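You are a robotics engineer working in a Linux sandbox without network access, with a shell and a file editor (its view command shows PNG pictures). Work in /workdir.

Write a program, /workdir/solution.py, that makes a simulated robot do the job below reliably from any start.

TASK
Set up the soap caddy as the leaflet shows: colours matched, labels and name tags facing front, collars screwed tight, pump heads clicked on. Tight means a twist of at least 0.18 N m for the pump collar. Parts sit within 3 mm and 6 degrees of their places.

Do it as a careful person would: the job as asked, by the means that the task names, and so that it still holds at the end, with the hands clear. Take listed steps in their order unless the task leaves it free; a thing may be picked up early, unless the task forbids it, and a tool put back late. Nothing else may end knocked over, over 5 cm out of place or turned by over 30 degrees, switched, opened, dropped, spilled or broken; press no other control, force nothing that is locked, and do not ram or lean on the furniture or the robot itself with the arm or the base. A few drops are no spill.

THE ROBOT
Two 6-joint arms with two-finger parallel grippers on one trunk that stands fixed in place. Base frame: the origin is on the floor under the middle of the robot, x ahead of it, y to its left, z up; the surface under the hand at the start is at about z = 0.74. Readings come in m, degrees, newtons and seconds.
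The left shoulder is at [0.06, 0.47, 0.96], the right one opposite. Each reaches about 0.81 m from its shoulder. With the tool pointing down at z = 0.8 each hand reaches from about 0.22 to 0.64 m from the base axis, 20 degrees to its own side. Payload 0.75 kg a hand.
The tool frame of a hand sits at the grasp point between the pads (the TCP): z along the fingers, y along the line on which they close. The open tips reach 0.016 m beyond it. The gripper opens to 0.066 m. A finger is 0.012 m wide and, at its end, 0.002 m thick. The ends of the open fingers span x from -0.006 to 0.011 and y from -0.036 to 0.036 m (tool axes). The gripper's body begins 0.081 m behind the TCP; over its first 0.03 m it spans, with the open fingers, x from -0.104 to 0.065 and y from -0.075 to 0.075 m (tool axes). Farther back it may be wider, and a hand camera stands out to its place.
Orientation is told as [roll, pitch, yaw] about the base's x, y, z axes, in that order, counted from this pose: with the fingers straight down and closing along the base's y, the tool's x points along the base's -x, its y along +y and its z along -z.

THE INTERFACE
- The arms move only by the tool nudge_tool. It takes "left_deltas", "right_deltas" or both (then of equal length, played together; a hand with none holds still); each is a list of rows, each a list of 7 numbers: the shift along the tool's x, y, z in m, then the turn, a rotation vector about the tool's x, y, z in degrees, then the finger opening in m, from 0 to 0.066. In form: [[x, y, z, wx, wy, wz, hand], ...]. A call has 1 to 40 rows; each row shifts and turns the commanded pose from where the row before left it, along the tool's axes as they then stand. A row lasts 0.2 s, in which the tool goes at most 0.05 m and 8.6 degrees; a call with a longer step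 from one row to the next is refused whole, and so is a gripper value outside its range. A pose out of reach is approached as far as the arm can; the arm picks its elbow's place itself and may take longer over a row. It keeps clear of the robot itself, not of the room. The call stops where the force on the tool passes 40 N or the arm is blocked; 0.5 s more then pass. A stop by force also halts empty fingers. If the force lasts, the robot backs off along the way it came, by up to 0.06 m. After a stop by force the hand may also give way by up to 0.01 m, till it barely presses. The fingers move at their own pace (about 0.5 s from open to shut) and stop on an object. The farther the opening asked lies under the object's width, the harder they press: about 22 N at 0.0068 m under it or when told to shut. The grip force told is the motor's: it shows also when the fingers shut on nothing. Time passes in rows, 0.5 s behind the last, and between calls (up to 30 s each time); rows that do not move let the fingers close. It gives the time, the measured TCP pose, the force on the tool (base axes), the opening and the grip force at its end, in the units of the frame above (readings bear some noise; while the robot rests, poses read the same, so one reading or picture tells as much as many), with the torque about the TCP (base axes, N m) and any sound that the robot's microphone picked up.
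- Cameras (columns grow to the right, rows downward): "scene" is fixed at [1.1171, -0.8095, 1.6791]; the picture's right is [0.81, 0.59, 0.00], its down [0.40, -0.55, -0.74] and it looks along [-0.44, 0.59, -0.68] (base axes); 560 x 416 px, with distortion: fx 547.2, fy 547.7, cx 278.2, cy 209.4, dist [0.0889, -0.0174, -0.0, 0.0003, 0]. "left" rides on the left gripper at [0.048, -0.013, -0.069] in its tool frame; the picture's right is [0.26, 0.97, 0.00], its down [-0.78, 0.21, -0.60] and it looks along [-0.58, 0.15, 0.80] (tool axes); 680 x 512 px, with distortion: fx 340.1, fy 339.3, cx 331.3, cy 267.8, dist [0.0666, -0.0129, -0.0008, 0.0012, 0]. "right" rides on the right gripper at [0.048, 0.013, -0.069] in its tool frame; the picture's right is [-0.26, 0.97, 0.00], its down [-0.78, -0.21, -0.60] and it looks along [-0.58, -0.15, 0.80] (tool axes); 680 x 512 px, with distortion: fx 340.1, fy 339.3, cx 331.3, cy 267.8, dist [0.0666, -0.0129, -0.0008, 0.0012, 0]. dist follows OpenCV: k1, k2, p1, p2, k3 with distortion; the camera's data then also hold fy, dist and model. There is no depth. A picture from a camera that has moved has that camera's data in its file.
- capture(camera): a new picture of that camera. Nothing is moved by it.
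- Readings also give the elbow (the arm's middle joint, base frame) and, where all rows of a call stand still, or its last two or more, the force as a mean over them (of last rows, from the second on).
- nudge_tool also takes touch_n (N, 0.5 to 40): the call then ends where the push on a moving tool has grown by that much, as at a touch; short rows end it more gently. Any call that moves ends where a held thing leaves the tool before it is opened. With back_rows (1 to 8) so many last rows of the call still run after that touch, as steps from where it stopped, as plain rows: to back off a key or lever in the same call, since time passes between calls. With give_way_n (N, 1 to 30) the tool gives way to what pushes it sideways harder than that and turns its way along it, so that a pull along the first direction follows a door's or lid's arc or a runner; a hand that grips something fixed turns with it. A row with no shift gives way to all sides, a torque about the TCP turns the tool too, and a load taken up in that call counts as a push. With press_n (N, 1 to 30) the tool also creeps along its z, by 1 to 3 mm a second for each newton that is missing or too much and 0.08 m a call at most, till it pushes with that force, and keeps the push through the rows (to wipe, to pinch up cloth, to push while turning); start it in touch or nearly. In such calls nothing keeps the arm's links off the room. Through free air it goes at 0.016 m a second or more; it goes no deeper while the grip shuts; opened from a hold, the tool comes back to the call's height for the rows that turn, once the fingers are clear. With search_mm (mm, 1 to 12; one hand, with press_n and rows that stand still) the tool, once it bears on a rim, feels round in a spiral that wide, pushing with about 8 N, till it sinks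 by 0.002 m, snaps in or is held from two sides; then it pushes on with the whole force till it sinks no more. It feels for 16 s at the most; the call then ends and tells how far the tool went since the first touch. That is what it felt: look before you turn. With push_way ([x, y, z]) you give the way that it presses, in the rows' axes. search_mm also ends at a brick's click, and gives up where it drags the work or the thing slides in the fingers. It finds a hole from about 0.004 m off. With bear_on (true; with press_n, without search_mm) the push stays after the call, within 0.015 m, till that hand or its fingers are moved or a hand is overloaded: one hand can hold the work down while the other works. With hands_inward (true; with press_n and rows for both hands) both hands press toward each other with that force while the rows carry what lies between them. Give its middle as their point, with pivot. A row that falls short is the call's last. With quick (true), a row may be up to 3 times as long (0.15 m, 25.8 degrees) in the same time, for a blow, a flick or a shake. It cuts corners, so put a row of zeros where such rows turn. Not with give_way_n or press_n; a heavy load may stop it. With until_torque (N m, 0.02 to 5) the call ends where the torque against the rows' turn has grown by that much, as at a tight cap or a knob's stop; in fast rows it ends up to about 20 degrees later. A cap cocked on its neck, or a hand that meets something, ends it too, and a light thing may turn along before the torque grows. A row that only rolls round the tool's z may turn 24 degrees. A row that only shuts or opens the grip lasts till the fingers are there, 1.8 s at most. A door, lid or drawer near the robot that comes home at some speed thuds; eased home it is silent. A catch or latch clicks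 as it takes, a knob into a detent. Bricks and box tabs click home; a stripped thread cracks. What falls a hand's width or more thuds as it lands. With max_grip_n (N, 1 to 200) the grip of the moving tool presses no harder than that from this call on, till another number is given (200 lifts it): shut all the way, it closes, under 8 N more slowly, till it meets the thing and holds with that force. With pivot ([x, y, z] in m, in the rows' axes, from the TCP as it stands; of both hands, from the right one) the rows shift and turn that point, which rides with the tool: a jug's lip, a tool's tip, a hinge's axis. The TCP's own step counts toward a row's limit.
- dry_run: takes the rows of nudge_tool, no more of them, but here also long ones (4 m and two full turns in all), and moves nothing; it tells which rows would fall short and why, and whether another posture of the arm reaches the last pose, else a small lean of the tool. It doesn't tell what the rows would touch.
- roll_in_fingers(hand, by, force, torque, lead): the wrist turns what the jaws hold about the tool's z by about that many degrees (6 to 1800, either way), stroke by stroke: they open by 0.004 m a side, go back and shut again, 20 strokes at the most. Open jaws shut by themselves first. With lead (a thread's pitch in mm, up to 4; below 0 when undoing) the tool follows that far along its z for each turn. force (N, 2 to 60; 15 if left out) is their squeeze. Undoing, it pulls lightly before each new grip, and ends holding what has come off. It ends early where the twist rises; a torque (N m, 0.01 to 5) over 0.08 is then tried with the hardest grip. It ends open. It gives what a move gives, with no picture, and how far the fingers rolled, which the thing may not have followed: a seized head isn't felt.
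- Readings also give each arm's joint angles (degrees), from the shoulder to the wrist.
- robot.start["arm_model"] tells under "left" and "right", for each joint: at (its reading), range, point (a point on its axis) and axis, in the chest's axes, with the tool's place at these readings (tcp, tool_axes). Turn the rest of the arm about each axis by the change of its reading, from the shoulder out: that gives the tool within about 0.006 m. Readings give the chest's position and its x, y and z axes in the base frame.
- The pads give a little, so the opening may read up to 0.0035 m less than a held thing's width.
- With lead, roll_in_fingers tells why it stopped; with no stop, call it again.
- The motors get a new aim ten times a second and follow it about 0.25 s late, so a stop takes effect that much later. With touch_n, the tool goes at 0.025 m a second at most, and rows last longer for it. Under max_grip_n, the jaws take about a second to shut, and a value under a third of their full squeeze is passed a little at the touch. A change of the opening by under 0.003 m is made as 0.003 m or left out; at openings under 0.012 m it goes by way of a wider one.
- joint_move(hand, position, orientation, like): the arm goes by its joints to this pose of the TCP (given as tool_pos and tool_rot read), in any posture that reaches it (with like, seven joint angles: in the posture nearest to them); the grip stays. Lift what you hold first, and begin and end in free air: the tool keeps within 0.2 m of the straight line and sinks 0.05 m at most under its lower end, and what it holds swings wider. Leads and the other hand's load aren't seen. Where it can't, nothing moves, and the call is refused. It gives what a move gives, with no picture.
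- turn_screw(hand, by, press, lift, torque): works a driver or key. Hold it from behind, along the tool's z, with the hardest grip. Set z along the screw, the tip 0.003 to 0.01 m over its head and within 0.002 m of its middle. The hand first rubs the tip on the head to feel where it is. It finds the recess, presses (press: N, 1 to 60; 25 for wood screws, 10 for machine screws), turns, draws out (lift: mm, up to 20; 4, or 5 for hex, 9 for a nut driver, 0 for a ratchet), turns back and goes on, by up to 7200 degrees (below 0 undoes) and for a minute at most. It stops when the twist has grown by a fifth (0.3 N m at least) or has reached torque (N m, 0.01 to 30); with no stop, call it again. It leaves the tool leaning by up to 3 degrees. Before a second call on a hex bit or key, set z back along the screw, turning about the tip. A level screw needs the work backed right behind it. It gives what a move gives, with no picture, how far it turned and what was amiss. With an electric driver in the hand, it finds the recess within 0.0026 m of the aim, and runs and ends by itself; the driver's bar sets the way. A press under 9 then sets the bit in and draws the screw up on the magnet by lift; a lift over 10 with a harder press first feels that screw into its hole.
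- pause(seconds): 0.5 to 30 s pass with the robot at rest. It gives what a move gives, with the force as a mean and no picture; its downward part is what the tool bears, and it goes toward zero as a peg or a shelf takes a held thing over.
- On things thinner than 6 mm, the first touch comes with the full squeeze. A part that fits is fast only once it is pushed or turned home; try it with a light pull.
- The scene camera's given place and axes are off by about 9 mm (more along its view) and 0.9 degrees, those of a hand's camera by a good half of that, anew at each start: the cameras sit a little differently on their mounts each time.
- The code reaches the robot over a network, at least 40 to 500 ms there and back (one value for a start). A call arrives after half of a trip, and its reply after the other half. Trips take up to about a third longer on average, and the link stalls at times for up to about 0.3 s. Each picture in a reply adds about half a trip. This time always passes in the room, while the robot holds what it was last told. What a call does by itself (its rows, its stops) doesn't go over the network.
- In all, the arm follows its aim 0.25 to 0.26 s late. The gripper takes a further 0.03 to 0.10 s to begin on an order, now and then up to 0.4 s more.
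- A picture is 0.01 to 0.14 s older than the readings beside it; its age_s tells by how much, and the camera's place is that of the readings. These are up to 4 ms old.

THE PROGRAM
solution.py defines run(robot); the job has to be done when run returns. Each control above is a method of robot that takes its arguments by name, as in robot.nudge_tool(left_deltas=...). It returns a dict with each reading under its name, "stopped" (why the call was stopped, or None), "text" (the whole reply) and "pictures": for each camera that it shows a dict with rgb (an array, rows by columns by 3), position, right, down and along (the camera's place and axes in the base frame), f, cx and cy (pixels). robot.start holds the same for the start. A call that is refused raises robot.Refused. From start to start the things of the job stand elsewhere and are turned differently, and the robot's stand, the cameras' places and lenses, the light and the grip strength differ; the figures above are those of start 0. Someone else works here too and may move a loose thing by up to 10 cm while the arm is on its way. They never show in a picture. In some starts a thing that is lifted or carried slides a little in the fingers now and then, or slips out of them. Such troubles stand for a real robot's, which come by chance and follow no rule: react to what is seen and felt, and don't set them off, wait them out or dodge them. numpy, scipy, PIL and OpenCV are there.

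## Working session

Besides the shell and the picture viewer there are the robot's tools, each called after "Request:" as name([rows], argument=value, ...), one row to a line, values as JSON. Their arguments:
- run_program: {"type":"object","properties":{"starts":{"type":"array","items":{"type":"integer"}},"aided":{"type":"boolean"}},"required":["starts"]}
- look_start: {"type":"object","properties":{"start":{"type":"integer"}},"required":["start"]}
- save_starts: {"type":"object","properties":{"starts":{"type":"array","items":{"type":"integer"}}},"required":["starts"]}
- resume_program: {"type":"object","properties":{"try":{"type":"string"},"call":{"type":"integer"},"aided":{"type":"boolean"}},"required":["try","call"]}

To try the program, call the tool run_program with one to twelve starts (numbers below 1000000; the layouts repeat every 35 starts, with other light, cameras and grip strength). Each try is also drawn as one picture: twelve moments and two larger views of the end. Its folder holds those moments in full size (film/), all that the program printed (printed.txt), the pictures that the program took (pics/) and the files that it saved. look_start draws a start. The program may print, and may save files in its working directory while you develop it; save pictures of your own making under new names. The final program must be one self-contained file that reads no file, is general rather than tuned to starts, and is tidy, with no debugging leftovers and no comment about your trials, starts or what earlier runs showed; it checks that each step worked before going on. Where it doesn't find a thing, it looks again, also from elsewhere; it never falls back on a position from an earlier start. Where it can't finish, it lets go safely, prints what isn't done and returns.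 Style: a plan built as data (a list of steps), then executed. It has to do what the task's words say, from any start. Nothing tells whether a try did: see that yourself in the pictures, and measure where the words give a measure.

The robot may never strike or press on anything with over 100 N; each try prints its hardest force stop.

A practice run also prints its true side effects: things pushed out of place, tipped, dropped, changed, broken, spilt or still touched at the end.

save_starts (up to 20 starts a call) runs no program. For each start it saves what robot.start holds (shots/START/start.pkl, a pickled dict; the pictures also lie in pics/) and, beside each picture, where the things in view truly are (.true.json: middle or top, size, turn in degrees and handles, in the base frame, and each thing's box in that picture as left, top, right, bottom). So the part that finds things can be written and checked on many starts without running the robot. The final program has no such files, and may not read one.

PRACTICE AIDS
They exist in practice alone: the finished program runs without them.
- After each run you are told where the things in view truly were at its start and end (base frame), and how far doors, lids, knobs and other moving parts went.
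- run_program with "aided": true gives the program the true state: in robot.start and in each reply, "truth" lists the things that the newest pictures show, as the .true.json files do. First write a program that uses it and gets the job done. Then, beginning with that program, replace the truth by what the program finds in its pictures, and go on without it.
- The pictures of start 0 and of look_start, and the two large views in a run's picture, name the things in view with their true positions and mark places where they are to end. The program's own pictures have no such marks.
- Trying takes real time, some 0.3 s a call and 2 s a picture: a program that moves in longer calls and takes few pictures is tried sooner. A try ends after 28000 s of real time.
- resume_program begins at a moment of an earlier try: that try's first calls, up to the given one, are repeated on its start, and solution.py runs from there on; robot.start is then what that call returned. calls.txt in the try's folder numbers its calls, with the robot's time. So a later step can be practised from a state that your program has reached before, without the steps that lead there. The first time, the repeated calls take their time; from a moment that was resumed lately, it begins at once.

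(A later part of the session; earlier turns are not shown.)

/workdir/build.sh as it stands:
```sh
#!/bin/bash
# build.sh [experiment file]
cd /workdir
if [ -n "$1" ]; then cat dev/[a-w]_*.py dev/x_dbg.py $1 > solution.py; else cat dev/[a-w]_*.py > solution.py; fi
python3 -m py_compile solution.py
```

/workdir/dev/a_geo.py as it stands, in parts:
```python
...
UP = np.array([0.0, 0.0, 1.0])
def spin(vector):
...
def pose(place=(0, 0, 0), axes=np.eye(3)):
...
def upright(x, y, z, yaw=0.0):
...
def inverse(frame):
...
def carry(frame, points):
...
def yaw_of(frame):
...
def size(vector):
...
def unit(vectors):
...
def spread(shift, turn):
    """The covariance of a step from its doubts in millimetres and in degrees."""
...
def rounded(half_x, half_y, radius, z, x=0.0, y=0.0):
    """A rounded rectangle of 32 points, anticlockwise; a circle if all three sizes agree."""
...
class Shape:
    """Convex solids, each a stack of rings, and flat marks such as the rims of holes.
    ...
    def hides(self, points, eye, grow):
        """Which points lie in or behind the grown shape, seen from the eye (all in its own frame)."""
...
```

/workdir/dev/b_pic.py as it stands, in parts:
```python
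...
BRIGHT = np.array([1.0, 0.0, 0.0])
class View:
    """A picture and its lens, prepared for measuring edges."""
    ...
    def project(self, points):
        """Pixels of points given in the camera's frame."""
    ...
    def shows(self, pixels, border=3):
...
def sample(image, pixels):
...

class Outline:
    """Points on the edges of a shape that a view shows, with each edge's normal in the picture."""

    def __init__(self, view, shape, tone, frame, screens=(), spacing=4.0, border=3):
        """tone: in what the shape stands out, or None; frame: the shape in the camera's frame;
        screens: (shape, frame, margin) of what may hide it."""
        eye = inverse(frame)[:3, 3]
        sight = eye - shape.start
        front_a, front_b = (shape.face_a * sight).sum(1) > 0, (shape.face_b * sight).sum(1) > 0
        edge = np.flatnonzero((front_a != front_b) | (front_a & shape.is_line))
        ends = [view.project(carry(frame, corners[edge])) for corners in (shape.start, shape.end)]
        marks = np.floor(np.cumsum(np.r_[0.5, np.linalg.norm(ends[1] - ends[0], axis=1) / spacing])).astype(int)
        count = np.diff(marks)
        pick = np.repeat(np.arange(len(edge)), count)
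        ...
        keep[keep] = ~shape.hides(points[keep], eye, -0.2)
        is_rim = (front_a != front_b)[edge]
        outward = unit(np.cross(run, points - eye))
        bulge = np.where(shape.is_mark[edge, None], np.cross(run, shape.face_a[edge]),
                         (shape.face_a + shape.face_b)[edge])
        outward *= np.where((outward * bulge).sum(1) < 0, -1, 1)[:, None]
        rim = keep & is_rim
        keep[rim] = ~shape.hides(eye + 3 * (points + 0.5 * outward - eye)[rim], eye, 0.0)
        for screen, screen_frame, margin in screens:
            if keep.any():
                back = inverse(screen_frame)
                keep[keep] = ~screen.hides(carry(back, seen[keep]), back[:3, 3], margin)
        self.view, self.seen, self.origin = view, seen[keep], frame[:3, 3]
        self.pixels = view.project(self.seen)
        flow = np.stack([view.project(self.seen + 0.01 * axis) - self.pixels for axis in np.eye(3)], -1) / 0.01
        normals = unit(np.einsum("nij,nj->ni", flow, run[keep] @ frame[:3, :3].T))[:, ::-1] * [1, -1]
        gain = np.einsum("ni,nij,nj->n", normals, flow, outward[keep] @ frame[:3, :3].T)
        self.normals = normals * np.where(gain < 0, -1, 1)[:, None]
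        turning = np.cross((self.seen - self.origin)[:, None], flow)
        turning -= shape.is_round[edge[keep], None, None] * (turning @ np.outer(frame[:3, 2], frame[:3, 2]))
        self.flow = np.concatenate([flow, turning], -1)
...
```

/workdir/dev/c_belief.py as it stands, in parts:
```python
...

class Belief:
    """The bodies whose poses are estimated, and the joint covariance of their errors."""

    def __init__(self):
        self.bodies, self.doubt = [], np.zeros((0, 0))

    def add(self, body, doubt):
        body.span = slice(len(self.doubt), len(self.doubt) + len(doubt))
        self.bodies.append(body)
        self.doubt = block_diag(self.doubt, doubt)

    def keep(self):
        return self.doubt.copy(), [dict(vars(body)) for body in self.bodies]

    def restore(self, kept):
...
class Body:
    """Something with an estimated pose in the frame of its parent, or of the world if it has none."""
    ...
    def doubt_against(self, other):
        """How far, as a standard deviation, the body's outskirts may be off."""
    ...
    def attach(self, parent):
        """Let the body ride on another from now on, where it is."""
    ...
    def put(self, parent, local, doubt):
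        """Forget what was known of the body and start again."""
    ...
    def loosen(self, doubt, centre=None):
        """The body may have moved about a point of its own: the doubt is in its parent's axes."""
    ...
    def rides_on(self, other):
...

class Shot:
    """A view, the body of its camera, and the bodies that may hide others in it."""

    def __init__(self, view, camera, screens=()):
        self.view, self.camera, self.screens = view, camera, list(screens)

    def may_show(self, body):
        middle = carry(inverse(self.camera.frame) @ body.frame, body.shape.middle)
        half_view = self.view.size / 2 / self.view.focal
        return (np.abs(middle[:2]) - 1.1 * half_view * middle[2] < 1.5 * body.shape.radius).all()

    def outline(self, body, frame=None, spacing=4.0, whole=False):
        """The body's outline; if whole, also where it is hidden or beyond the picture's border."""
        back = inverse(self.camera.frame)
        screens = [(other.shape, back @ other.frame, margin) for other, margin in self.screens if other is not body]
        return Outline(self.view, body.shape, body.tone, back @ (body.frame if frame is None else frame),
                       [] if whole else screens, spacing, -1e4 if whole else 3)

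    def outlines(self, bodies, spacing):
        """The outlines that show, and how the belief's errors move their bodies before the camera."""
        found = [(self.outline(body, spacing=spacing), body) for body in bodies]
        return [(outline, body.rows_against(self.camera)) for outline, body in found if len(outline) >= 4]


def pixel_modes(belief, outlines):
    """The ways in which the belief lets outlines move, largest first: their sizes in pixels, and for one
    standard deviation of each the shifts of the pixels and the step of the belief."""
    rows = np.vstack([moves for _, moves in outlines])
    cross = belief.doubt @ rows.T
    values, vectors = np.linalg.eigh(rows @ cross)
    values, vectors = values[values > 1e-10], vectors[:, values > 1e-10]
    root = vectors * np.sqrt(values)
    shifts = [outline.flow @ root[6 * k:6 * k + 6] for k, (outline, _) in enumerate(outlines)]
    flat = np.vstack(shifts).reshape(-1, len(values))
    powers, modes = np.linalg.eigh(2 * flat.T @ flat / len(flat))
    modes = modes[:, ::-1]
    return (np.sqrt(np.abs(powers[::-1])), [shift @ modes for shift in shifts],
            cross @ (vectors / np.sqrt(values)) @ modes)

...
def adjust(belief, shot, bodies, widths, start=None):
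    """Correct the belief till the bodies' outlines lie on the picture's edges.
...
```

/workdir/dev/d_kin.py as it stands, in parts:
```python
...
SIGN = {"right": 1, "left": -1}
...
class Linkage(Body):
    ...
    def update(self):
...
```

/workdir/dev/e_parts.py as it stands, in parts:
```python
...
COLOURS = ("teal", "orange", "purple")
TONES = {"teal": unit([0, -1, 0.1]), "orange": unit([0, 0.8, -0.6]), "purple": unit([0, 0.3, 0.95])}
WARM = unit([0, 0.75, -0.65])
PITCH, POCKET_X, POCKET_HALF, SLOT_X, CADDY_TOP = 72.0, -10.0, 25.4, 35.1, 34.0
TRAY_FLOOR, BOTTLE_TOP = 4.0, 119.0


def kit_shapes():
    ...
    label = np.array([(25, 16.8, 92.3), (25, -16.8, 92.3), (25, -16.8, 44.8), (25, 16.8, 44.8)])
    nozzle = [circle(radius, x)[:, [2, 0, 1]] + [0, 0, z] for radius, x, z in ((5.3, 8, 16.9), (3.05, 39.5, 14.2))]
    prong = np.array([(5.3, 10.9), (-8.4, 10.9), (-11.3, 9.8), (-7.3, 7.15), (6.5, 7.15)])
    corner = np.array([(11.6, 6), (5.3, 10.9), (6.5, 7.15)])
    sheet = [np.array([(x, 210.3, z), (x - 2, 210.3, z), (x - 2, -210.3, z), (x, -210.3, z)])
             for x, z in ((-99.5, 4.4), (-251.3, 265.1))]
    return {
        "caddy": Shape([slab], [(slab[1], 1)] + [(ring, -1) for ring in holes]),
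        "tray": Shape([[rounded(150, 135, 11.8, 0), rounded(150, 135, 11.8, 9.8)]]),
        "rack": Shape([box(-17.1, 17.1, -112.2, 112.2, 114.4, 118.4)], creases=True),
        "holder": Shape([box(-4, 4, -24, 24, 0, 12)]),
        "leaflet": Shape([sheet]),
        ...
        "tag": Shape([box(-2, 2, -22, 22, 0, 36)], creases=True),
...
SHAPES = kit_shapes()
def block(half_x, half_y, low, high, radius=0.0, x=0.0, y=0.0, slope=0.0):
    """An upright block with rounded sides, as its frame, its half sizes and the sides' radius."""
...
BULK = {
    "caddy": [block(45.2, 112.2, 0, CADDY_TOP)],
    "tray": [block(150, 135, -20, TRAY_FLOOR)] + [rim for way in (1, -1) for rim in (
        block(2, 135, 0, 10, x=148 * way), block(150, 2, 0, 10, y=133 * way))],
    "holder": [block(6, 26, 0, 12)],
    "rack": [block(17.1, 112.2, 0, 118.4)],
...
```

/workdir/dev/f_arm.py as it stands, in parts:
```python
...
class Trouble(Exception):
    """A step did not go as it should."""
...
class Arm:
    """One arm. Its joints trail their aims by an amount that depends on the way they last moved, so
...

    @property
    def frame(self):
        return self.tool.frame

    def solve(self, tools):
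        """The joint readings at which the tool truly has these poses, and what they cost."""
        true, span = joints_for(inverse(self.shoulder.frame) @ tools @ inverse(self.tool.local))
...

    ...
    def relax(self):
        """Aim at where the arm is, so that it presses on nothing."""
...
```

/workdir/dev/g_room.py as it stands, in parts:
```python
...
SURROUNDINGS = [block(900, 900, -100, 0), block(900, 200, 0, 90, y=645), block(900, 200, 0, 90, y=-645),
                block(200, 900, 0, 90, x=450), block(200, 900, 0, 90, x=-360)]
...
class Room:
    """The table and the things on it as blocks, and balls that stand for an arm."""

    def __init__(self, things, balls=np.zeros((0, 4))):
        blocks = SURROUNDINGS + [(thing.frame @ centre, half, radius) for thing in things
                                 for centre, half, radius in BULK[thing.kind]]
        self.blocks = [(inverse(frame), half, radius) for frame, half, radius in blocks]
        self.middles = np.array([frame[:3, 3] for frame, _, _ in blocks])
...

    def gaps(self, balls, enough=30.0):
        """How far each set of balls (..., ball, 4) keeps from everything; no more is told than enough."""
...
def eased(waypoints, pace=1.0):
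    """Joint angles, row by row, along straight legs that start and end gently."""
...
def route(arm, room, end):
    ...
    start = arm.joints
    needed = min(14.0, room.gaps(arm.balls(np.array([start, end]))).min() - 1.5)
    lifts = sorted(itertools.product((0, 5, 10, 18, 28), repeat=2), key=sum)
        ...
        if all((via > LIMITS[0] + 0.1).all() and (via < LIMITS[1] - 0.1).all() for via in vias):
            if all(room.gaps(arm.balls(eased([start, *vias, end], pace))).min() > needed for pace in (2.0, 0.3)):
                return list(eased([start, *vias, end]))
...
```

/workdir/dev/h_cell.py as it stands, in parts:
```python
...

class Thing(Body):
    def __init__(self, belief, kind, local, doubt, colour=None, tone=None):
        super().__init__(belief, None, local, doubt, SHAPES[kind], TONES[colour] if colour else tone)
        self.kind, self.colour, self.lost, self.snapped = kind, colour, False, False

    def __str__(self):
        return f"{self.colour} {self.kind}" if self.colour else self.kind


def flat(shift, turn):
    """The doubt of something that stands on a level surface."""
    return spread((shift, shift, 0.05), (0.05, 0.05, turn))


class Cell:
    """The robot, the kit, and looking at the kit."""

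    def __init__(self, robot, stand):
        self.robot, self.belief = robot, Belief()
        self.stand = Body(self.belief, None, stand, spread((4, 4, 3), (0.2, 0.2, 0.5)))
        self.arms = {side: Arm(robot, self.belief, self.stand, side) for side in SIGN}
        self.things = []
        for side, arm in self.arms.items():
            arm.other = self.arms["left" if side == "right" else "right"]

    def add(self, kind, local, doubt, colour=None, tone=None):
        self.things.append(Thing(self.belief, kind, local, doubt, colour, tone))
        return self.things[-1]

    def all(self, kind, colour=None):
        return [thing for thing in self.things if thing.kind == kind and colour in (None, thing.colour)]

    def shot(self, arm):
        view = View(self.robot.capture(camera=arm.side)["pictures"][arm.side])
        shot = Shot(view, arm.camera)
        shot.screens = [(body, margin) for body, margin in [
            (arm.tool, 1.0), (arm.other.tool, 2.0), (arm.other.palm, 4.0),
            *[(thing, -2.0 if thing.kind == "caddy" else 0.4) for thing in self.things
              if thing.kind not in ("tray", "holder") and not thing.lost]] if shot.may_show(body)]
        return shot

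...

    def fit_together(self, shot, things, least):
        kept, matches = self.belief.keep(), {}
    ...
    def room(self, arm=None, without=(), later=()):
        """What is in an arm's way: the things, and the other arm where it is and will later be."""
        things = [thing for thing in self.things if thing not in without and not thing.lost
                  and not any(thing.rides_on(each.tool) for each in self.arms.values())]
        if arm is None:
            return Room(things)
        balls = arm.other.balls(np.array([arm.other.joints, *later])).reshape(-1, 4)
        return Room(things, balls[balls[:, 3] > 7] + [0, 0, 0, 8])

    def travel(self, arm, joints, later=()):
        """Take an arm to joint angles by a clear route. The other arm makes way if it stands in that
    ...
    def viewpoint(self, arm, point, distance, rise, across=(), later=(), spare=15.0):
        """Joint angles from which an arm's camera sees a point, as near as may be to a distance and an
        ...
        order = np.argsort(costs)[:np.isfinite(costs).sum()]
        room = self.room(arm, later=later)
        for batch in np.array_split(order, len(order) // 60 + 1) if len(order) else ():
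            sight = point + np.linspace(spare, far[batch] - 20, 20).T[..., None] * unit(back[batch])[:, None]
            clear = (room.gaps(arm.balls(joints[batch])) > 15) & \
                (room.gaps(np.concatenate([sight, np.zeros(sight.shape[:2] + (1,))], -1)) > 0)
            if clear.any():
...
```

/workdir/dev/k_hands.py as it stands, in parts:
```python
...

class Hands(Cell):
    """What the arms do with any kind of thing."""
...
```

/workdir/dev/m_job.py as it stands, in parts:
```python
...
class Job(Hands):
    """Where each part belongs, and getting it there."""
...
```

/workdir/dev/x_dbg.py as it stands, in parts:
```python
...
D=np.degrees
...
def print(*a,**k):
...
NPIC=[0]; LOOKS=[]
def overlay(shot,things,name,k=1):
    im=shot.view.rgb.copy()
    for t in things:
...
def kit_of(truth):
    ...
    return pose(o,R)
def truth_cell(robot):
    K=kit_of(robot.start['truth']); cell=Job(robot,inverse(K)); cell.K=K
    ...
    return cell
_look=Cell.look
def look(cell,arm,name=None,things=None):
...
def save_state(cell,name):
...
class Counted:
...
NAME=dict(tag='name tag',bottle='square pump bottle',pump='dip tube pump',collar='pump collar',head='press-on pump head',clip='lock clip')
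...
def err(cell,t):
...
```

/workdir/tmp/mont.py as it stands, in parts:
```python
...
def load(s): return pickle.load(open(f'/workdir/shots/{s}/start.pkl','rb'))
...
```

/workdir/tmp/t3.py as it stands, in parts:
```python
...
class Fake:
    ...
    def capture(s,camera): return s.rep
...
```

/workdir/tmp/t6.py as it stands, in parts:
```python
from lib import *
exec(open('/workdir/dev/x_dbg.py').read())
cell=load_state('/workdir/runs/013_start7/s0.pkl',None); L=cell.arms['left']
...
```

View /workdir/tmp/a.png

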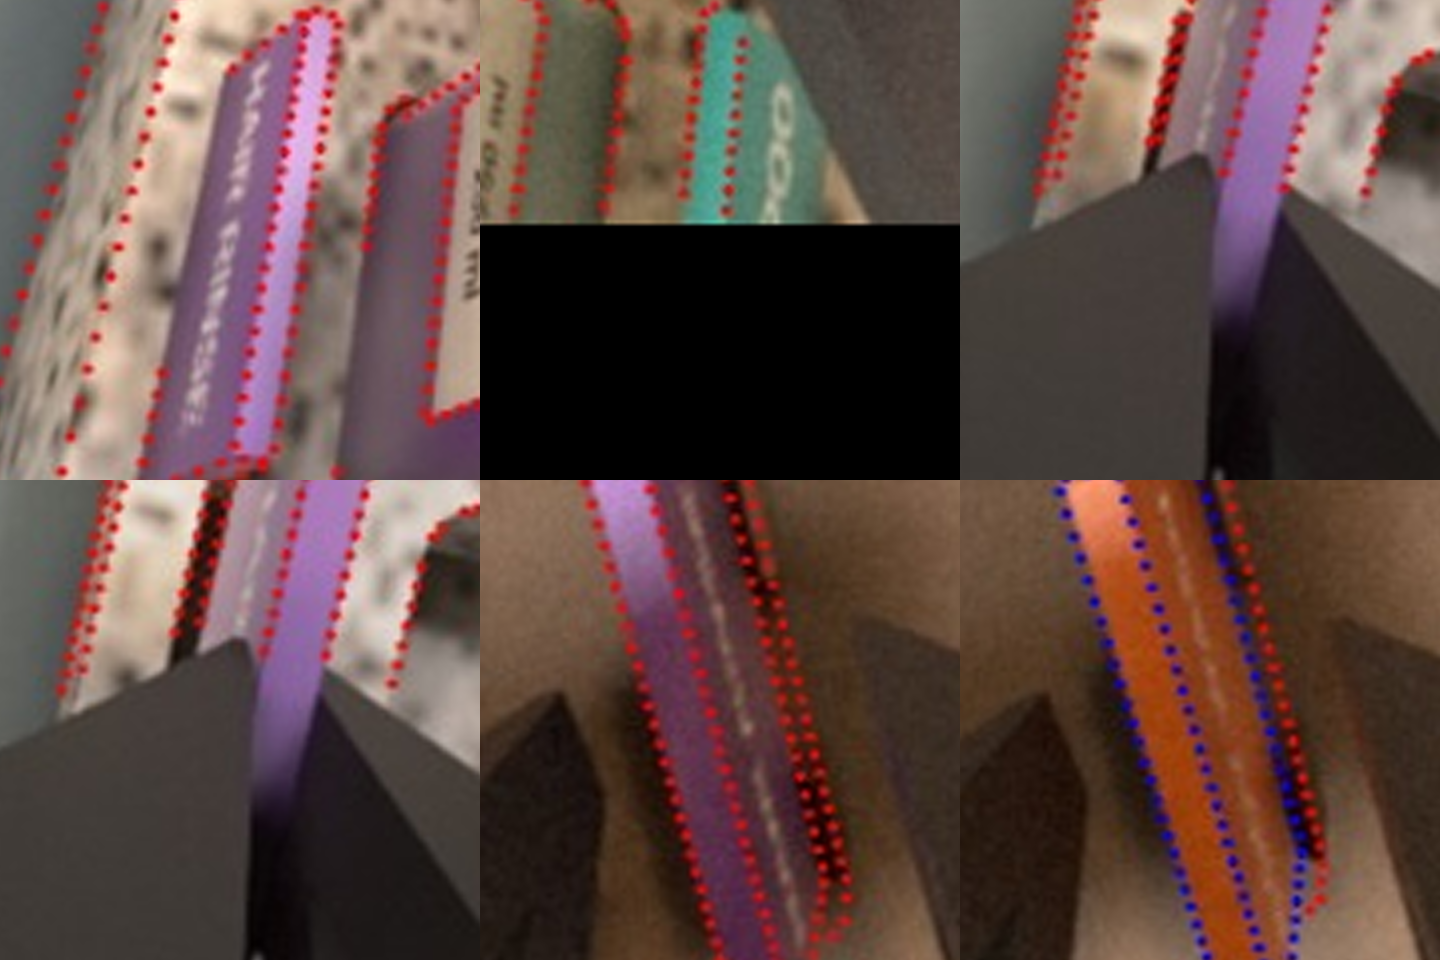

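```bash
cd /workdir && python3 - <<'E'
p='dev/c_belief.py'; s=open(p).read()
s=s.replace('''    def keep(self):
''','''    def drop_from(self, body):
        """Forget a body and all that were added after it."""
        self.bodies, self.doubt = self.bodies[:self.bodies.index(body)], self.doubt[:body.span.start, :body.span.start]

    def keep(self):
''')
s=s.replace('''    def may_show(self, body):
''','''    def freeze(self):
        """Let the camera and the hands in the picture stay where they are now, while the arms move on."""
        belief = self.camera.belief
        self.camera = Body(belief, self.camera, np.eye(4), spread(0, 0))
        self.camera.attach(None)
        self.screens = [(body if body in things else Body(belief, None, body.frame, np.zeros((0, 0)), body.shape), margin)
                        for body, margin in self.screens]

    def may_show(self, body):
''') if False else s
open(p,'w').write(s)

p='dev/h_cell.py'; s=open(p).read()
a=s.index('class Thing(Body):'); b=s.index('    def fit_together')
s=s[:a]+'''class Thing(Body):
    """A part of the kit. It is lost while its place is not known."""

    def __init__(self, belief, kind, local, doubt, colour=None):
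        super().__init__(belief, None, local, doubt, SHAPES[kind], TONES.get(colour or kind))
        self.kind, self.colour, self.lost, self.snapped = kind, colour, False, False

    def __str__(self):
        return f"{self.colour} {self.kind}" if self.colour else self.kind


def flat(shift, turn):
    """The doubt of something that stands on a level surface."""
    return spread((shift, shift, 0.05), (0.05, 0.05, turn))


class Cell:
    """The robot, the kit, and looking at the kit."""

    def __init__(self, robot, kit):
        """kit: the pose of the world's frame in the robot's base frame, roughly."""
        self.robot, self.belief = robot, Belief()
        self.stand = Body(self.belief, None, inverse(kit), spread(0, 0))
        self.stand.loosen(spread((22, 22, 3), (0.2, 0.2, 1.2)), kit[:3, 3])
        self.arms = {side: Arm(robot, self.belief, self.stand, side) for side in SIGN}
        for side, arm in self.arms.items():
            arm.other = self.arms["left" if side == "right" else "right"]
        self.things = [Thing(self.belief, kind, frame, spread(*doubt)) for kind, frame, doubt in FIXTURES]
        for kind, colour in LOOSE_PARTS:
            self.things.append(Thing(self.belief, kind, np.eye(4), spread(0, 0), colour))
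            self.things[-1].lost = True

    def all(self, kind, colour=None):
        return [thing for thing in self.things if thing.kind == kind and colour in (None, thing.colour)]

    def ground(self, x, y):
        """The height of the surface at a spot."""
        return TRAY_FLOOR * any((np.abs(carry(inverse(tray.frame), (x, y, 0))[:2]) < TRAY_HALF).all()
                                for tray in self.all("tray"))

    def shot(self, arm):
        view = View(self.robot.capture(camera=arm.side)["pictures"][arm.side])
        return Shot(view, arm.camera, [(arm.tool, 1.0), (arm.other.tool, 2.0), (arm.other.palm, 4.0)], self.things)

    def fit(self, shot, things):
        """Fit things to a picture, first those whose places are well known, then the others one by one.
        Returns how well each that should show there matches."""
        doubts = {thing: thing.doubt_against(thing.parent) for thing in things
                  if thing.kind != "holder" and not thing.lost and shot.may_show(thing) and len(shot.outline(thing)) >= 12}
        matches = self.fit_together(shot, [thing for thing in doubts if doubts[thing] < 1.3], 0.45)
        for thing in sorted(doubts, key=doubts.get):
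            if thing not in matches and (doubts[thing] < 3 or shot.share_shown(thing) > 0.55):
                matches.update(self.fit_together(shot, [thing], 0.45 if doubts[thing] < 3 else 0.65))
        return matches

'''+s[b:]
s=s.replace('''        things = [thing for thing in self.things if thing not in without and not thing.lost
                  and not any(thing.rides_on(each.tool) for each in self.arms.values())]
        if arm is None:
            return Room(things)
        balls = arm.other.balls(np.array([arm.other.joints, *later])).reshape(-1, 4)
        return Room(things, balls[balls[:, 3] > 7] + [0, 0, 0, 8])
''','''        things = [thing for thing in self.things if thing not in without
                  and not any(thing.rides_on(each.tool) for each in self.arms.values())]
        if arm is None:
            return Room(things)
        balls = arm.other.balls(np.array([arm.other.joints, *later])).reshape(-1, 4)
        return Room(things, balls[balls[:, 3] > 7] + [0, 0, 0, 8])
''')
s=s.replace("(room.gaps(arm.balls(joints[batch])) > 15) &","(room.gaps(arm.balls(joints[batch]), 100.0) > arm.berth + 1) &")
s=s.replace("""        room = self.room(arm, later=later)
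""","""        room, screens = self.room(arm, later=later), self.room(arm, [thing for thing in self.things if thing.lost], later)
""").replace("(room.gaps(np.concatenate([sight","(screens.gaps(np.concatenate([sight")
open(p,'w').write(s)

p='dev/c_belief.py'; s=open(p).read()
a=s.index('class Shot:'); b=s.index('    def outlines(self')
s=s[:a]+'''class Shot:
    """A view and the body of its camera; and the hands (with margins) and things that may hide others in it."""

    def __init__(self, view, camera, hands=(), things=()):
        self.view, self.camera, self.hands, self.things = view, camera, hands, things

    def frozen(self):
        """The same shot with its camera and the hands left where they are now, to use when the arms have moved."""
        belief = self.camera.belief
        camera = Body(belief, self.camera, np.eye(4), spread(0, 0))
        camera.attach(None)
        hands = [(Body(belief, camera, inverse(camera.frame) @ hand.frame, np.zeros((0, 0)), hand.shape), margin)
                 for hand, margin in self.hands]
        return Shot(self.view, camera, hands, self.things)

    def screens(self, body):
        """The shapes that may hide a body, with their frames as the camera has them, and their margins."""
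        back = inverse(self.camera.frame)
        others = [*self.hands, *[(thing, SCREEN_MARGINS.get(thing.kind, 0.4)) for thing in self.things if not thing.lost]]
        return [(other.shape, back @ other.frame, margin) for other, margin in others
                if other is not body and margin is not None]

    def may_show(self, body):
        middle = carry(inverse(self.camera.frame) @ body.frame, body.shape.middle)
        half_view = self.view.size / 2 / self.view.focal
        return (np.abs(middle[:2]) - 1.1 * half_view * middle[2] < 1.5 * body.shape.radius).all()

    def outline(self, body, spacing=4.0):
        return Outline(self.view, body.shape, body.tone, inverse(self.camera.frame) @ body.frame, self.screens(body), spacing)

    def whole_outline(self, body, frame, spacing=4.0):
        """The outline of a body at a pose, also where it is hidden or beyond the picture's border."""
        return Outline(self.view, body.shape, body.tone, inverse(self.camera.frame) @ frame, (), spacing, -1e4)

    def share_shown(self, body):
        return len(self.outline(body)) / max(len(self.whole_outline(body, body.frame)), 1)

'''+s[b:]
s=s.replace('''class Belief:
''','''SCREEN_MARGINS = {"caddy": -2.0, "tray": None, "holder": None}


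class Belief:
''',1).replace("well\n\nSCREEN","well\n\nSCREEN")
open(p,'w').write(s)

p='dev/b_pic.py'; s=open(p).read()
s=s.replace('''        for screen, screen_frame, margin in screens:
            if keep.any():
                back = inverse(screen_frame)
                keep[keep] = ~screen.hides(carry(back, seen[keep]), back[:3, 3], margin)
''','''        keep[keep] = unscreened(seen[keep], screens)
''')
s=s.replace('''class Outline:
''','''def unscreened(points, screens):
    """Which points, in the camera's frame, lie behind none of the screens: shapes with frames and margins."""
    clear = np.ones(len(points), bool)
    if len(points) and screens:
        rays, middles = unit(points), np.array([carry(frame, shape.middle) for shape, frame, _ in screens])
        aside = np.sqrt(np.maximum((middles ** 2).sum(1) - np.maximum((rays @ middles.T).max(0), 0) ** 2, 0))
        for (shape, frame, margin), distance in zip(screens, aside):
            if distance < shape.radius + 3 and clear.any():
                back = inverse(frame)
                clear[clear] = ~shape.hides(carry(back, points[clear]), back[:3, 3], margin)
    return clear


class Outline:
''')
s=s.replace('''        screens: (shape, frame, margin) of what may hide it."""''','''        screens: what may hide it."""''')
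open(p,'w').write(s)

p='dev/e_parts.py'; s=open(p).read()
s=s.replace('''TONES = {"teal": unit([0, -1, 0.1]), "orange": unit([0, 0.8, -0.6]), "purple": unit([0, 0.3, 0.95])}
WARM = unit([0, 0.75, -0.65])
''','''TONES = {"teal": unit([0, -1, 0.1]), "orange": unit([0, 0.8, -0.6]), "purple": unit([0, 0.3, 0.95]),
         "caddy": unit([0, 0.75, -0.65]), "tray": unit([0, 0.75, -0.65]), "head": -BRIGHT}
''')
s=s.replace('''TRAY_FLOOR, BOTTLE_TOP = 4.0, 119.0
''','''TRAY_HALF, TRAY_FLOOR, BOTTLE_TOP = (150.0, 135.0), 4.0, 119.0
FIXTURES = [("tray", upright(50, y, 0), ((0.3, 0.3, 0.05), 0.05)) for y in (-290, 290)] + [
    ("leaflet", np.eye(4), ((2, 2, 0.05), (0.05, 0.05, 0.5))),
    ("rack", upright(-62, 290, 0), ((0.5, 0.5, 0.05), (0.05, 0.05, 0.2))),
    *[("pump", upright(-62, 290 + y, 8), ((1.5, 1.5, 0.2), (1, 1, 0))) for y in (-PITCH, 0, PITCH)]]
LOOSE_PARTS = [("caddy", None), *itertools.product(("bottle", "tag", "clip"), COLOURS),
               *itertools.product(("head", "collar", "holder"), [None] * 3)]
''')
s=s.replace('"tray": Shape([[rounded(150, 135, 11.8, 0), rounded(150, 135, 11.8, 9.8)]]),','"tray": Shape([[rounded(*TRAY_HALF, 11.8, z) for z in (0, 9.8)]]),')
open(p,'w').write(s)

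p='dev/g_room.py'; s=open(p).read()
s=s.replace('''        blocks = SURROUNDINGS + [(thing.frame @ centre, half, radius) for thing in things
                                 for centre, half, radius in BULK[thing.kind]]
''','''        blocks = SURROUNDINGS + [(thing.frame @ centre, half, radius) for thing in things if not thing.lost
                                 for centre, half, radius in BULK[thing.kind]]
        heights = [thing.shape.start[:, 2].max() for thing in things if thing.lost and thing.kind != "holder"]
        blocks += [block(900, 900, 0, max(heights) + TRAY_FLOOR)] if heights else []
''')
s=s.replace('''    """The table and the things on it as blocks, and balls that stand for an arm."""''','''    """The table and the things on it as blocks, and balls that stand for an arm. A lost thing may be anywhere."""''')
s=s.replace("needed = min(14.0, room.gaps(arm.balls(np.array([start, end]))).min() - 1.5)","needed = min(arm.berth, room.gaps(arm.balls(np.array([start, end])), arm.berth + 2).min() - 1.5)")
s=s.replace("if all(room.gaps(arm.balls(eased([start, *vias, end], pace))).min() > needed for pace in (2.0, 0.3)):","if all(room.gaps(arm.balls(eased([start, *vias, end], pace)), max(needed, 0) + 1).min() > needed\n                   for pace in (2.0, 0.3)):")
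open(p,'w').write(s)

p='dev/f_arm.py'; s=open(p).read()
s=s.replace('''    def solve(self, tools):''','''    @property
    def berth(self):
        """How far the arm should keep from things on its way: the farther, the less sure its own place is."""
        return 12 + 1.5 * self.tool.doubt_against(None)

    def solve(self, tools):''')
open(p,'w').write(s)
E
cat > dev/i_find.py <<'E'


# ---------------------------------------------------------------------- finding things

TABLE_HEIGHT = 740.0
SCANNED_YAWS = {"caddy": range(-60, 61, 6), "bottle": range(-45, 45, 15), "tag": range(-90, 90, 15),
                "clip": range(0, 360, 15), "head": range(0, 360, 15), "collar": [0]}
LOOKOUTS = [(50, -290), (50, 290), (30, 0)] + [(x, y) for x in (180, -40) for y in (-400, -140, 140, 400)]
PRINTED = {"bottle": (25.0, 12, (50, 86), (18, 30), 4), "tag": (2.0, 15, (26, 28), (20, 21), 2)}


def square(half, pitch):
    """Points on a level grid about the origin."""
    line = np.arange(pitch / 2 - half, half, pitch)
    return np.stack(np.meshgrid(line, line, [0.0]), -1).reshape(-1, 3)


def scan(shot, body, centre, offsets, yaws, blur=2.0):
    """Try an upright body at offsets from a centre. Returns the best share of its outline on edges, and the pose."""
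    best = (0.0, None)
    for yaw in yaws:
        outline = shot.whole_outline(body, upright(*centre, yaw), max(body.shape.radius / 8, 4))
        if len(outline) > 5:
            pixels = shot.view.project(outline.seen + (offsets @ shot.camera.frame[:3, :3])[:, None])
            scores = outline.scores(pixels, blur) / len(outline)
            if scores.max() > best[0]:
                best = (scores.max(), upright(*(centre + offsets[scores.argmax()]), yaw))
    return best


def find_kit(picture):
    """The pose of the kit in the robot's base frame, from its two trays in the scene's picture; or None."""
    belief, view = Belief(), View(picture)
    shot = Shot(view, Body(belief, None, view.stated, spread(0, 0)))
    shape = Shape([[carry(frame, ring) for ring in SHAPES["tray"].solids[0]] for kind, frame, _ in FIXTURES[:2]])
    trays = Body(belief, None, np.eye(4), spread(8, (1, 1, 3)), shape, TONES["tray"])
    trays.local = scan(shot, trays, np.array([520, 0, TABLE_HEIGHT]), square(260, 6.5), range(-15, 16, 3))[1]
    adjust(belief, shot, [trays], (4, 3, 2, 1.4, 1))
    print('kit', shot.outline(trays).match(), trays.frame[:3, 3], yaw_of(trays.frame))
    if shot.outline(trays).match() < 0.4:
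        return None
    sight = trays.frame[:3, 3] - view.stated[:3, 3]
    return upright(*(trays.frame[:3, 3] + sight * (TABLE_HEIGHT - trays.frame[2, 3]) / sight[2]), yaw_of(trays.frame))


def print_contrast(shot, thing, frame):
    """How much brighter the front face is where its print belongs than where it is plain; None if not in view.
    PRINTED gives the face's x, the half width, the heights of the print and of a plain strip, and the symmetry."""
    x, half, *strips, _ = PRINTED[thing.kind]
    frame = inverse(shot.camera.frame) @ frame
    points = carry(frame, [[(x, y, z) for y in np.linspace(-half, half, 15) for z in heights] for heights in strips])
    pixels = shot.view.project(points)
    clear = (shot.view.shows(pixels) & unscreened(points.reshape(-1, 3), shot.screens(thing)).reshape(2, -1)).all(0)
    if clear.mean() < 0.5 or unit(points[0, 0]) @ frame[:3, 0] > -0.25:
        return None
    return np.subtract(*sample(shot.view.tones, pixels)[:, clear, 0].mean(1))


class Finder(Cell):
    """Finding where things stand."""

    @property
    def missing(self):
        return [thing for thing in self.things if thing.lost and thing.kind != "holder"]

    def survey(self, spot):
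        """Look at a spot of the table from several sides, and seek the lost things in these pictures."""
        point, shots = np.r_[spot, 15.0], []
        arm = min(self.arms.values(), key=lambda arm: size(arm.shoulder.frame[:3, 3] - point) + 1e3 * bool(arm.held))
        try:
            for distance, rise, across in ((330, 70, []), (260, 55, [(0, 1, 0)]), (260, 60, [(1, 0, 0)])):
                joints = self.viewpoint(arm, point, distance, rise, across, spare=140)
                if joints is not None:
                    self.travel(arm, joints)
                    self.look(arm)
                    shots.append(self.last_shot.frozen())
            for thing in self.missing:
                self.seek(thing, point, shots)
            dbg_survey(self, shots)
        finally:
            if shots:
                self.belief.drop_from(shots[0].camera)

    def seek(self, thing, point, shots):
        """Scan pictures for a thing about a point, and test the likeliest poses in all of them."""
        room = self.room(without=self.missing + self.all("tray") + self.all("holder"))
        kept, best = self.belief.keep(), (0.6, None)
        for shot in shots:
            hits = []
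            for centre in point + square(180, 90):
                centre[2], offsets = self.ground(*centre[:2]), square(45, 3)
                offsets = offsets[room.gaps(np.c_[centre + offsets + 12 * UP, np.full(len(offsets), 8)][:, None]) > 0]
                if len(offsets) and (centre - shot.camera.frame[:3, 3]) @ shot.camera.frame[:3, 2] > 120:
                    hits.append(scan(shot, thing, centre, offsets, SCANNED_YAWS[thing.kind]))
            for score, frame in sorted(hits, key=lambda hit: -hit[0])[:4]:
                if score > 0.2:
                    match = self.test(thing, frame, shots)
                    print('      hit', thing, round(score, 2), round(match, 2), thing.frame[:3, 3], round(yaw_of(thing.frame)))
                    if match > best[0]:
                        best = (match, self.belief.keep())
                    self.belief.restore(kept)
            if best[0] > 0.75:
                break
        if best[1]:
            self.belief.restore(best[1])
            if thing.kind in PRINTED:
                self.face_front(thing, shots)

    def test(self, thing, frame, shots):
        """Put a thing at a pose, fit it to the pictures that show it, and tell how well they bear it out."""
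        frame[2, 3] = self.ground(*frame[:2, 3])
        thing.put(None, frame, flat(3, 6))
        thing.lost = False
        shots = [shot for shot in shots if shot.may_show(thing) and shot.share_shown(thing) > 0.5]
        for shot in shots:
            self.fit_together(shot, [thing], 0.0)
        outlines = [shot.outline(thing) for shot in shots]
        return sum(outline.match() * len(outline) for outline in outlines) / (sum(map(len, outlines)) + 8)

    def face_front(self, thing, shots):
        """Of a thing's like faces, make that one its front which has the print."""
        count = PRINTED[thing.kind][-1]
        frames = [thing.local @ upright(0, 0, 0, 360 * k / count) for k in range(count)]
        contrasts = [[print_contrast(shot, thing, frame) for shot in shots] for frame in frames]
        print('      print', thing, [[None if c is None else round(float(c), 2) for c in face] for face in contrasts])
        thing.local = frames[np.argmax([sum(each - 0.1 for each in face if each is not None) for face in contrasts])]
E
git mv 2>/dev/null; mv dev/i_holds.py dev/j_holds.py; sed -i 's/^class Hands(Cell):/class Hands(Finder):/' dev/k_hands.py
python3 - <<'E'
p='/workdir/dev/x_dbg.py'; s=open(p).read()
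a=s.index('def truth_cell'); b=s.index('_look=Cell.look')
s=s[:a]+'''def dbg_survey(cell,shots):
    for sh in shots: overlay(sh,cell.things,'survey')
'''+s[b:]
s=s.replace("def overlay(shot,things,name,k=1):\n","def overlay(shot,things,name,k=1):\n")
open(p,'w').write(s)
E
cat > tmp/kit.py <<'E'
from lib import *
for s in range(35):
    st=pickle.load(open(f'/workdir/shots/{s}/start.pkl','rb')); tr=json.load(open(f'/workdir/shots/{s}/pics/000_scene.true.json'))['things']
    b=np.mean([t['centre'] for t in tr if t['name']=='square pump bottle'],0)*1000; p=np.mean([t['centre'] for t in tr if t['name']=='dip tube pump'],0)*1000
    d=p-b; yaw=np.arctan2(d[1],d[0])-np.arctan2(580,-22); o=b+spin([0,0,yaw])@[40,290,0]
    t=time.time(); K=find_kit(st['pictures']['scene']); print(s,(K[:2,3]-o[:2]).round(),round(yaw_of(K)-D(yaw),1),round(time.time()-t,1))
E
cd tmp && python3 kit.py | paste - - | cut -c1-120
```

```text
kit 0.8445139900218219 [520.873  -1.753 723.476] -0.3175970682828539	0 [11. -1.] -0.3 0.2
kit 0.8201147878146019 [460.628 134.069 767.133] 0.01845385548396241	1 [-29.  34.] -0.4 0.2
kit 0.8422687669945765 [458.071 144.012 715.746] -0.8801763228032902	2 [-2. 11.] -0.9 0.2
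kit 0.927929014541492 [478.15   88.781 731.349] 3.062716118686879	3 [13.  9.] 0.4 0.2
kit 0.8069214448228428 [473.033 134.88  746.945] 1.6039742589882462	4 [-3.  4.] 0.6 0.2
kit 0.8227670754286419 [468.829 -45.792 750.284] 0.7945417777338634	5 [-4. 15.] 0.0 0.2
kit 0.8901561945490679 [517.06   18.305 744.974] 2.168132690535616	6 [ -8. -12.] -0.6 0.1
kit 0.8499732235998815 [467.09  -43.447 742.232] -0.36006206412586733	7 [ -4. -15.] 0.0 0.2
kit 0.8691711344832437 [574.395  43.758 730.665] 1.3336323873277363	8 [8. 3.] 0.9 0.2
kit 0.8235411606732271 [482.833  70.108 748.489] 0.023688097029990387	9 [ -3. -14.] 0.6 0.2
kit 0.8246973730185848 [483.745  65.579 735.608] 0.9364404637033762	10 [ 15. -16.] 0.7 0.2
kit 0.8421362826471039 [512.489  67.595 730.884] 1.277553259076601	11 [ 4. -9.] 1.0 0.2
kit 0.8677549798628957 [515.15  -31.875 742.883] -1.693418802302569	12 [-0. 25.] -0.0 0.2
kit 0.8430912401944817 [507.63  -16.738 756.403] 0.5537482015242999	13 [-10.  -9.] 0.3 0.2
kit 0.9153648278858756 [499.644  13.663 744.659] 0.2472125139801339	14 [-16. -14.] 0.3 0.2
kit 0.8652671376176605 [512.339  21.585 720.349] -0.44760873313472455	15 [  7. -18.] -0.3 0.2
kit 0.878994654932375 [544.01   25.388 732.04 ] 0.5631483467301905	16 [19. -2.] -0.4 0.1
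kit 0.905773663867654 [519.569 -70.357 739.949] 1.1957815835781118	17 [4. 7.] 0.4 0.2
kit 0.8639439014294495 [488.493 -15.78  738.098] 1.2130003109962928	18 [-20.  11.] 0.6 0.2
kit 0.8376423781586911 [567.912  58.857 748.295] -1.0486728606066247	19 [-1. 16.] -1.0 0.2
kit 0.8806256039582787 [520.137  45.063 750.182] -0.36351862082035324	20 [-6. 11.] 0.1 0.2
kit 0.9204929289459872 [509.322 -15.361 747.641] 0.27281689906138934	21 [-22.   2.] -0.5 0.2
kit 0.7801239098558244 [534.942 137.359 730.791] -0.5285756691048662	22 [ 19. -14.] -0.3 0.1
kit 0.8316717451374743 [510.428 -86.999 718.162] -0.08827910390919957	23 [ -1. -28.] 0.0 0.2
kit 0.9130949234373906 [503.238  12.315 758.418] 1.7543004501916073	24 [-21. -39.] 1.2 0.1
kit 0.8512208804095995 [501.766  13.119 722.304] 1.0171410578597675	25 [-14. -32.] 0.7 0.2
kit 0.8631320212977233 [523.93   46.473 729.085] 2.3629537481934255	26 [ 7. 10.] 0.6 0.2
kit 0.9418128936721507 [510.386  26.3   749.26 ] -0.3839821115514469	27 [ -8. -13.] 0.4 0.2
kit 0.8233087373252382 [512.693 129.873 735.681] 1.8046612201847336	28 [-15.   5.] 0.3 0.2
kit 0.7635030032823278 [451.646 124.786 765.029] 1.8450754389478559	29 [-41.  25.] 0.9 0.2
kit 0.8615472493762578 [540.387 146.074 740.454] -1.7321454801947418	30 [23.  0.] -0.6 0.1
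kit 0.8575591719851542 [565.808  31.937 738.347] 1.9079982698489535	31 [-5.  4.] 0.0 0.2
kit 0.8521533294365703 [515.597 135.101 747.21 ] 0.5114233271269358	32 [-5.  8.] -0.1 0.1
kit 0.917849735450194 [593.57   19.635 749.248] 0.8911255600306588	33 [ 18. -20.] 0.9 0.2
kit 0.8556796033497 [574.31   18.712 745.426] 1.0876631299900492	34 [  2. -19.] 1.1 0.2
```

```bash
cd /workdir && python3 - <<'E'
p='dev/i_find.py'; s=open(p).read()
s=s.replace("shot = Shot(view, Body(belief, None, view.stated, spread(0, 0)))","shot = Shot(view, Body(belief, None, view.stated, spread(6, 0.6)))")
s=s.replace("np.eye(4), spread(8, (1, 1, 3)), shape","np.eye(4), flat(40, 3), shape")
a=s.index("    print('kit'"); b=s.index("def print_contrast")
s=s[:a]+"""    return trays.frame if shot.outline(trays).match() > 0.4 else None


"""+s[b:]
open(p,'w').write(s)
E
cd tmp && python3 kit.py | paste - - - - - | cut -c1-160
```

```text
0 [-9. 17.] -0.3 0.2	1 [ 1. -9.] -0.4 0.2	2 [-23.   6.] -0.9 0.2	3 [1. 4.] 0.4 0.2	4 [-2. -0.] 0.6 0.2
5 [-0. 11.] 0.0 0.2	6 [-5.  5.] -0.6 0.1	7 [-1. -8.] -0.0 0.2	8 [-3. 10.] 0.9 0.2	9 [  8. -11.] 0.6 0.2
10 [  6. -10.] 0.8 0.2	11 [ -3. -13.] 1.1 0.2	12 [-4. 16.] 0.0 0.2	13 [ 2. -1.] 0.3 0.2	14 [-9. -4.] 0.3 0.2
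15 [-9.  5.] -0.3 0.2	16 [0. 9.] -0.5 0.1	17 [-3.  9.] 0.4 0.2	18 [-24.   2.] 0.7 0.2	19 [ 1. 13.] -1.0 0.2
20 [ 1. -2.] 0.1 0.2	21 [-10.   4.] -0.5 0.2	22 [ 3. -1.] -0.2 0.1	23 [-12.  -2.] 0.0 0.2	24 [ 2. -2.] 0.9 0.1
25 [-21.  -1.] 0.6 0.2	26 [-4. 14.] 0.6 0.2	27 [  1. -13.] 0.3 0.2	28 [-15.   0.] 0.3 0.2	29 [-17. -12.] 1.0 0.2
30 [21.  4.] -0.7 0.1	31 [-9.  3.] 0.1 0.2	32 [5. 6.] -0.1 0.2	33 [17.  1.] 0.9 0.1	34 [ 5. -1.] 1.0 0.2
```

```bash
cd /workdir && sed -i 's/spread((22, 22, 3), (0.2, 0.2, 1.2))/spread((14, 14, 3), (0.2, 0.2, 0.9))/' dev/h_cell.py && python3 - <<'E'
p='dev/i_find.py'; s=open(p).read()
s=s.replace('''    def survey(self, spot):''','''    def find_lost(self, near=None):
        """Search the table, from a spot on if one is given, till nothing is missing."""
        spots = LOOKOUTS if near is None else [near] + sorted(LOOKOUTS, key=lambda spot: size(spot - near))
        for spot in spots:
            if self.missing:
                self.survey(spot)
        if self.missing:
            raise Trouble("not found: " + ", ".join(map(str, self.missing)))

    def survey(self, spot):''')
open(p,'w').write(s)
E
cat > exp/e32.py <<'E'
def run(robot):
    robot=Counted(robot); t=time.process_time()
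    cell=Job(robot,find_kit(robot.start['pictures']['scene'])); cell.K=kit_of(robot.start['truth']); robot.truth=robot.start['truth']
    for a in cell.arms.values(): a.relax()
    try: cell.find_lost()
    except Trouble as e: print('TROUBLE',e)
    robot.truth=robot.start['truth']
    for th in cell.things:
        if th.kind!='holder': print('RES',th,th.lost,th.frame[:3,3].round(1),round(yaw_of(th.frame),1),err(cell,th) if th.kind in NAME else '')
    print('cpu',time.process_time()-t)
    save_state(cell,'s0')
E
./build.sh exp/e32.py
```

```text
(no output)
```

Request:
run_program(starts=[8], aided=true)

```text
start 8: the program ran to its end; ended at 93 s after 20 calls; force stops 0; side effects: none; picture: runs/045_start8/film.png
truly, at the start (base frame, m): square pump bottle middle [0.531, -0.251, 0.803], turned 98.0 degrees; name tag middle [0.626, -0.165, 0.762], turned 90.0 degrees; dip tube pump middle [0.505, 0.257, 0.819], turned 90.0 degrees; lock clip middle [0.709, -0.334, 0.75], turned 90.0 degrees; square pump bottle middle [0.531, -0.166, 0.803], turned 84.0 degrees; name tag middle [0.627, -0.335, 0.762], turned 90.0 degrees; dip tube pump middle [0.505, 0.329, 0.819], turned 90.0 degrees; lock clip middle [0.709, -0.249, 0.75], turned 90.0 degrees; square pump bottle middle [0.532, -0.336, 0.803], turned 94.0 degrees; name tag middle [0.627, -0.25, 0.762], turned 90.0 degrees; dip tube pump middle [0.504, 0.401, 0.819], turned 90.0 degrees; lock clip middle [0.708, -0.164, 0.75], turned 90.0 degrees; pump collar middle [0.603, 0.245, 0.752], turned 90.0 degrees; press-on pump head middle [0.696, 0.249, 0.754], turned 105.0 degrees; pump collar middle [0.62, 0.35, 0.752], turned 63.0 degrees; press-on pump head middle [0.695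, 0.328, 0.754], turned 80.0 degrees
truly, at the end (base frame, m): square pump bottle middle [0.531, -0.251, 0.803], turned 98.0 degrees; name tag middle [0.626, -0.165, 0.762], turned 90.0 degrees; dip tube pump middle [0.505, 0.257, 0.819], turned 90.0 degrees; lock clip middle [0.709, -0.334, 0.75], turned 90.0 degrees; square pump bottle middle [0.531, -0.166, 0.803], turned 84.0 degrees; name tag middle [0.627, -0.335, 0.762], turned 90.0 degrees; lock clip middle [0.709, -0.249, 0.75], turned 90.0 degrees; square pump bottle middle [0.532, -0.336, 0.803], turned 94.0 degrees; name tag middle [0.627, -0.25, 0.762], turned 90.0 degrees; dip tube pump middle [0.504, 0.401, 0.819], turned 90.0 degrees; lock clip middle [0.708, -0.164, 0.75], turned 90.0 degrees; pump collar middle [0.603, 0.245, 0.752], turned 90.0 degrees; press-on pump head middle [0.696, 0.249, 0.754], turned 105.0 degrees; pump collar middle [0.62, 0.35, 0.752], turned 63.0 degrees; press-on pump head middle [0.695, 0.328, 0.754], turned 80.0 degrees; pump collar middle [0.601, 0.415, 0.752], turned 90.0 degrees
```

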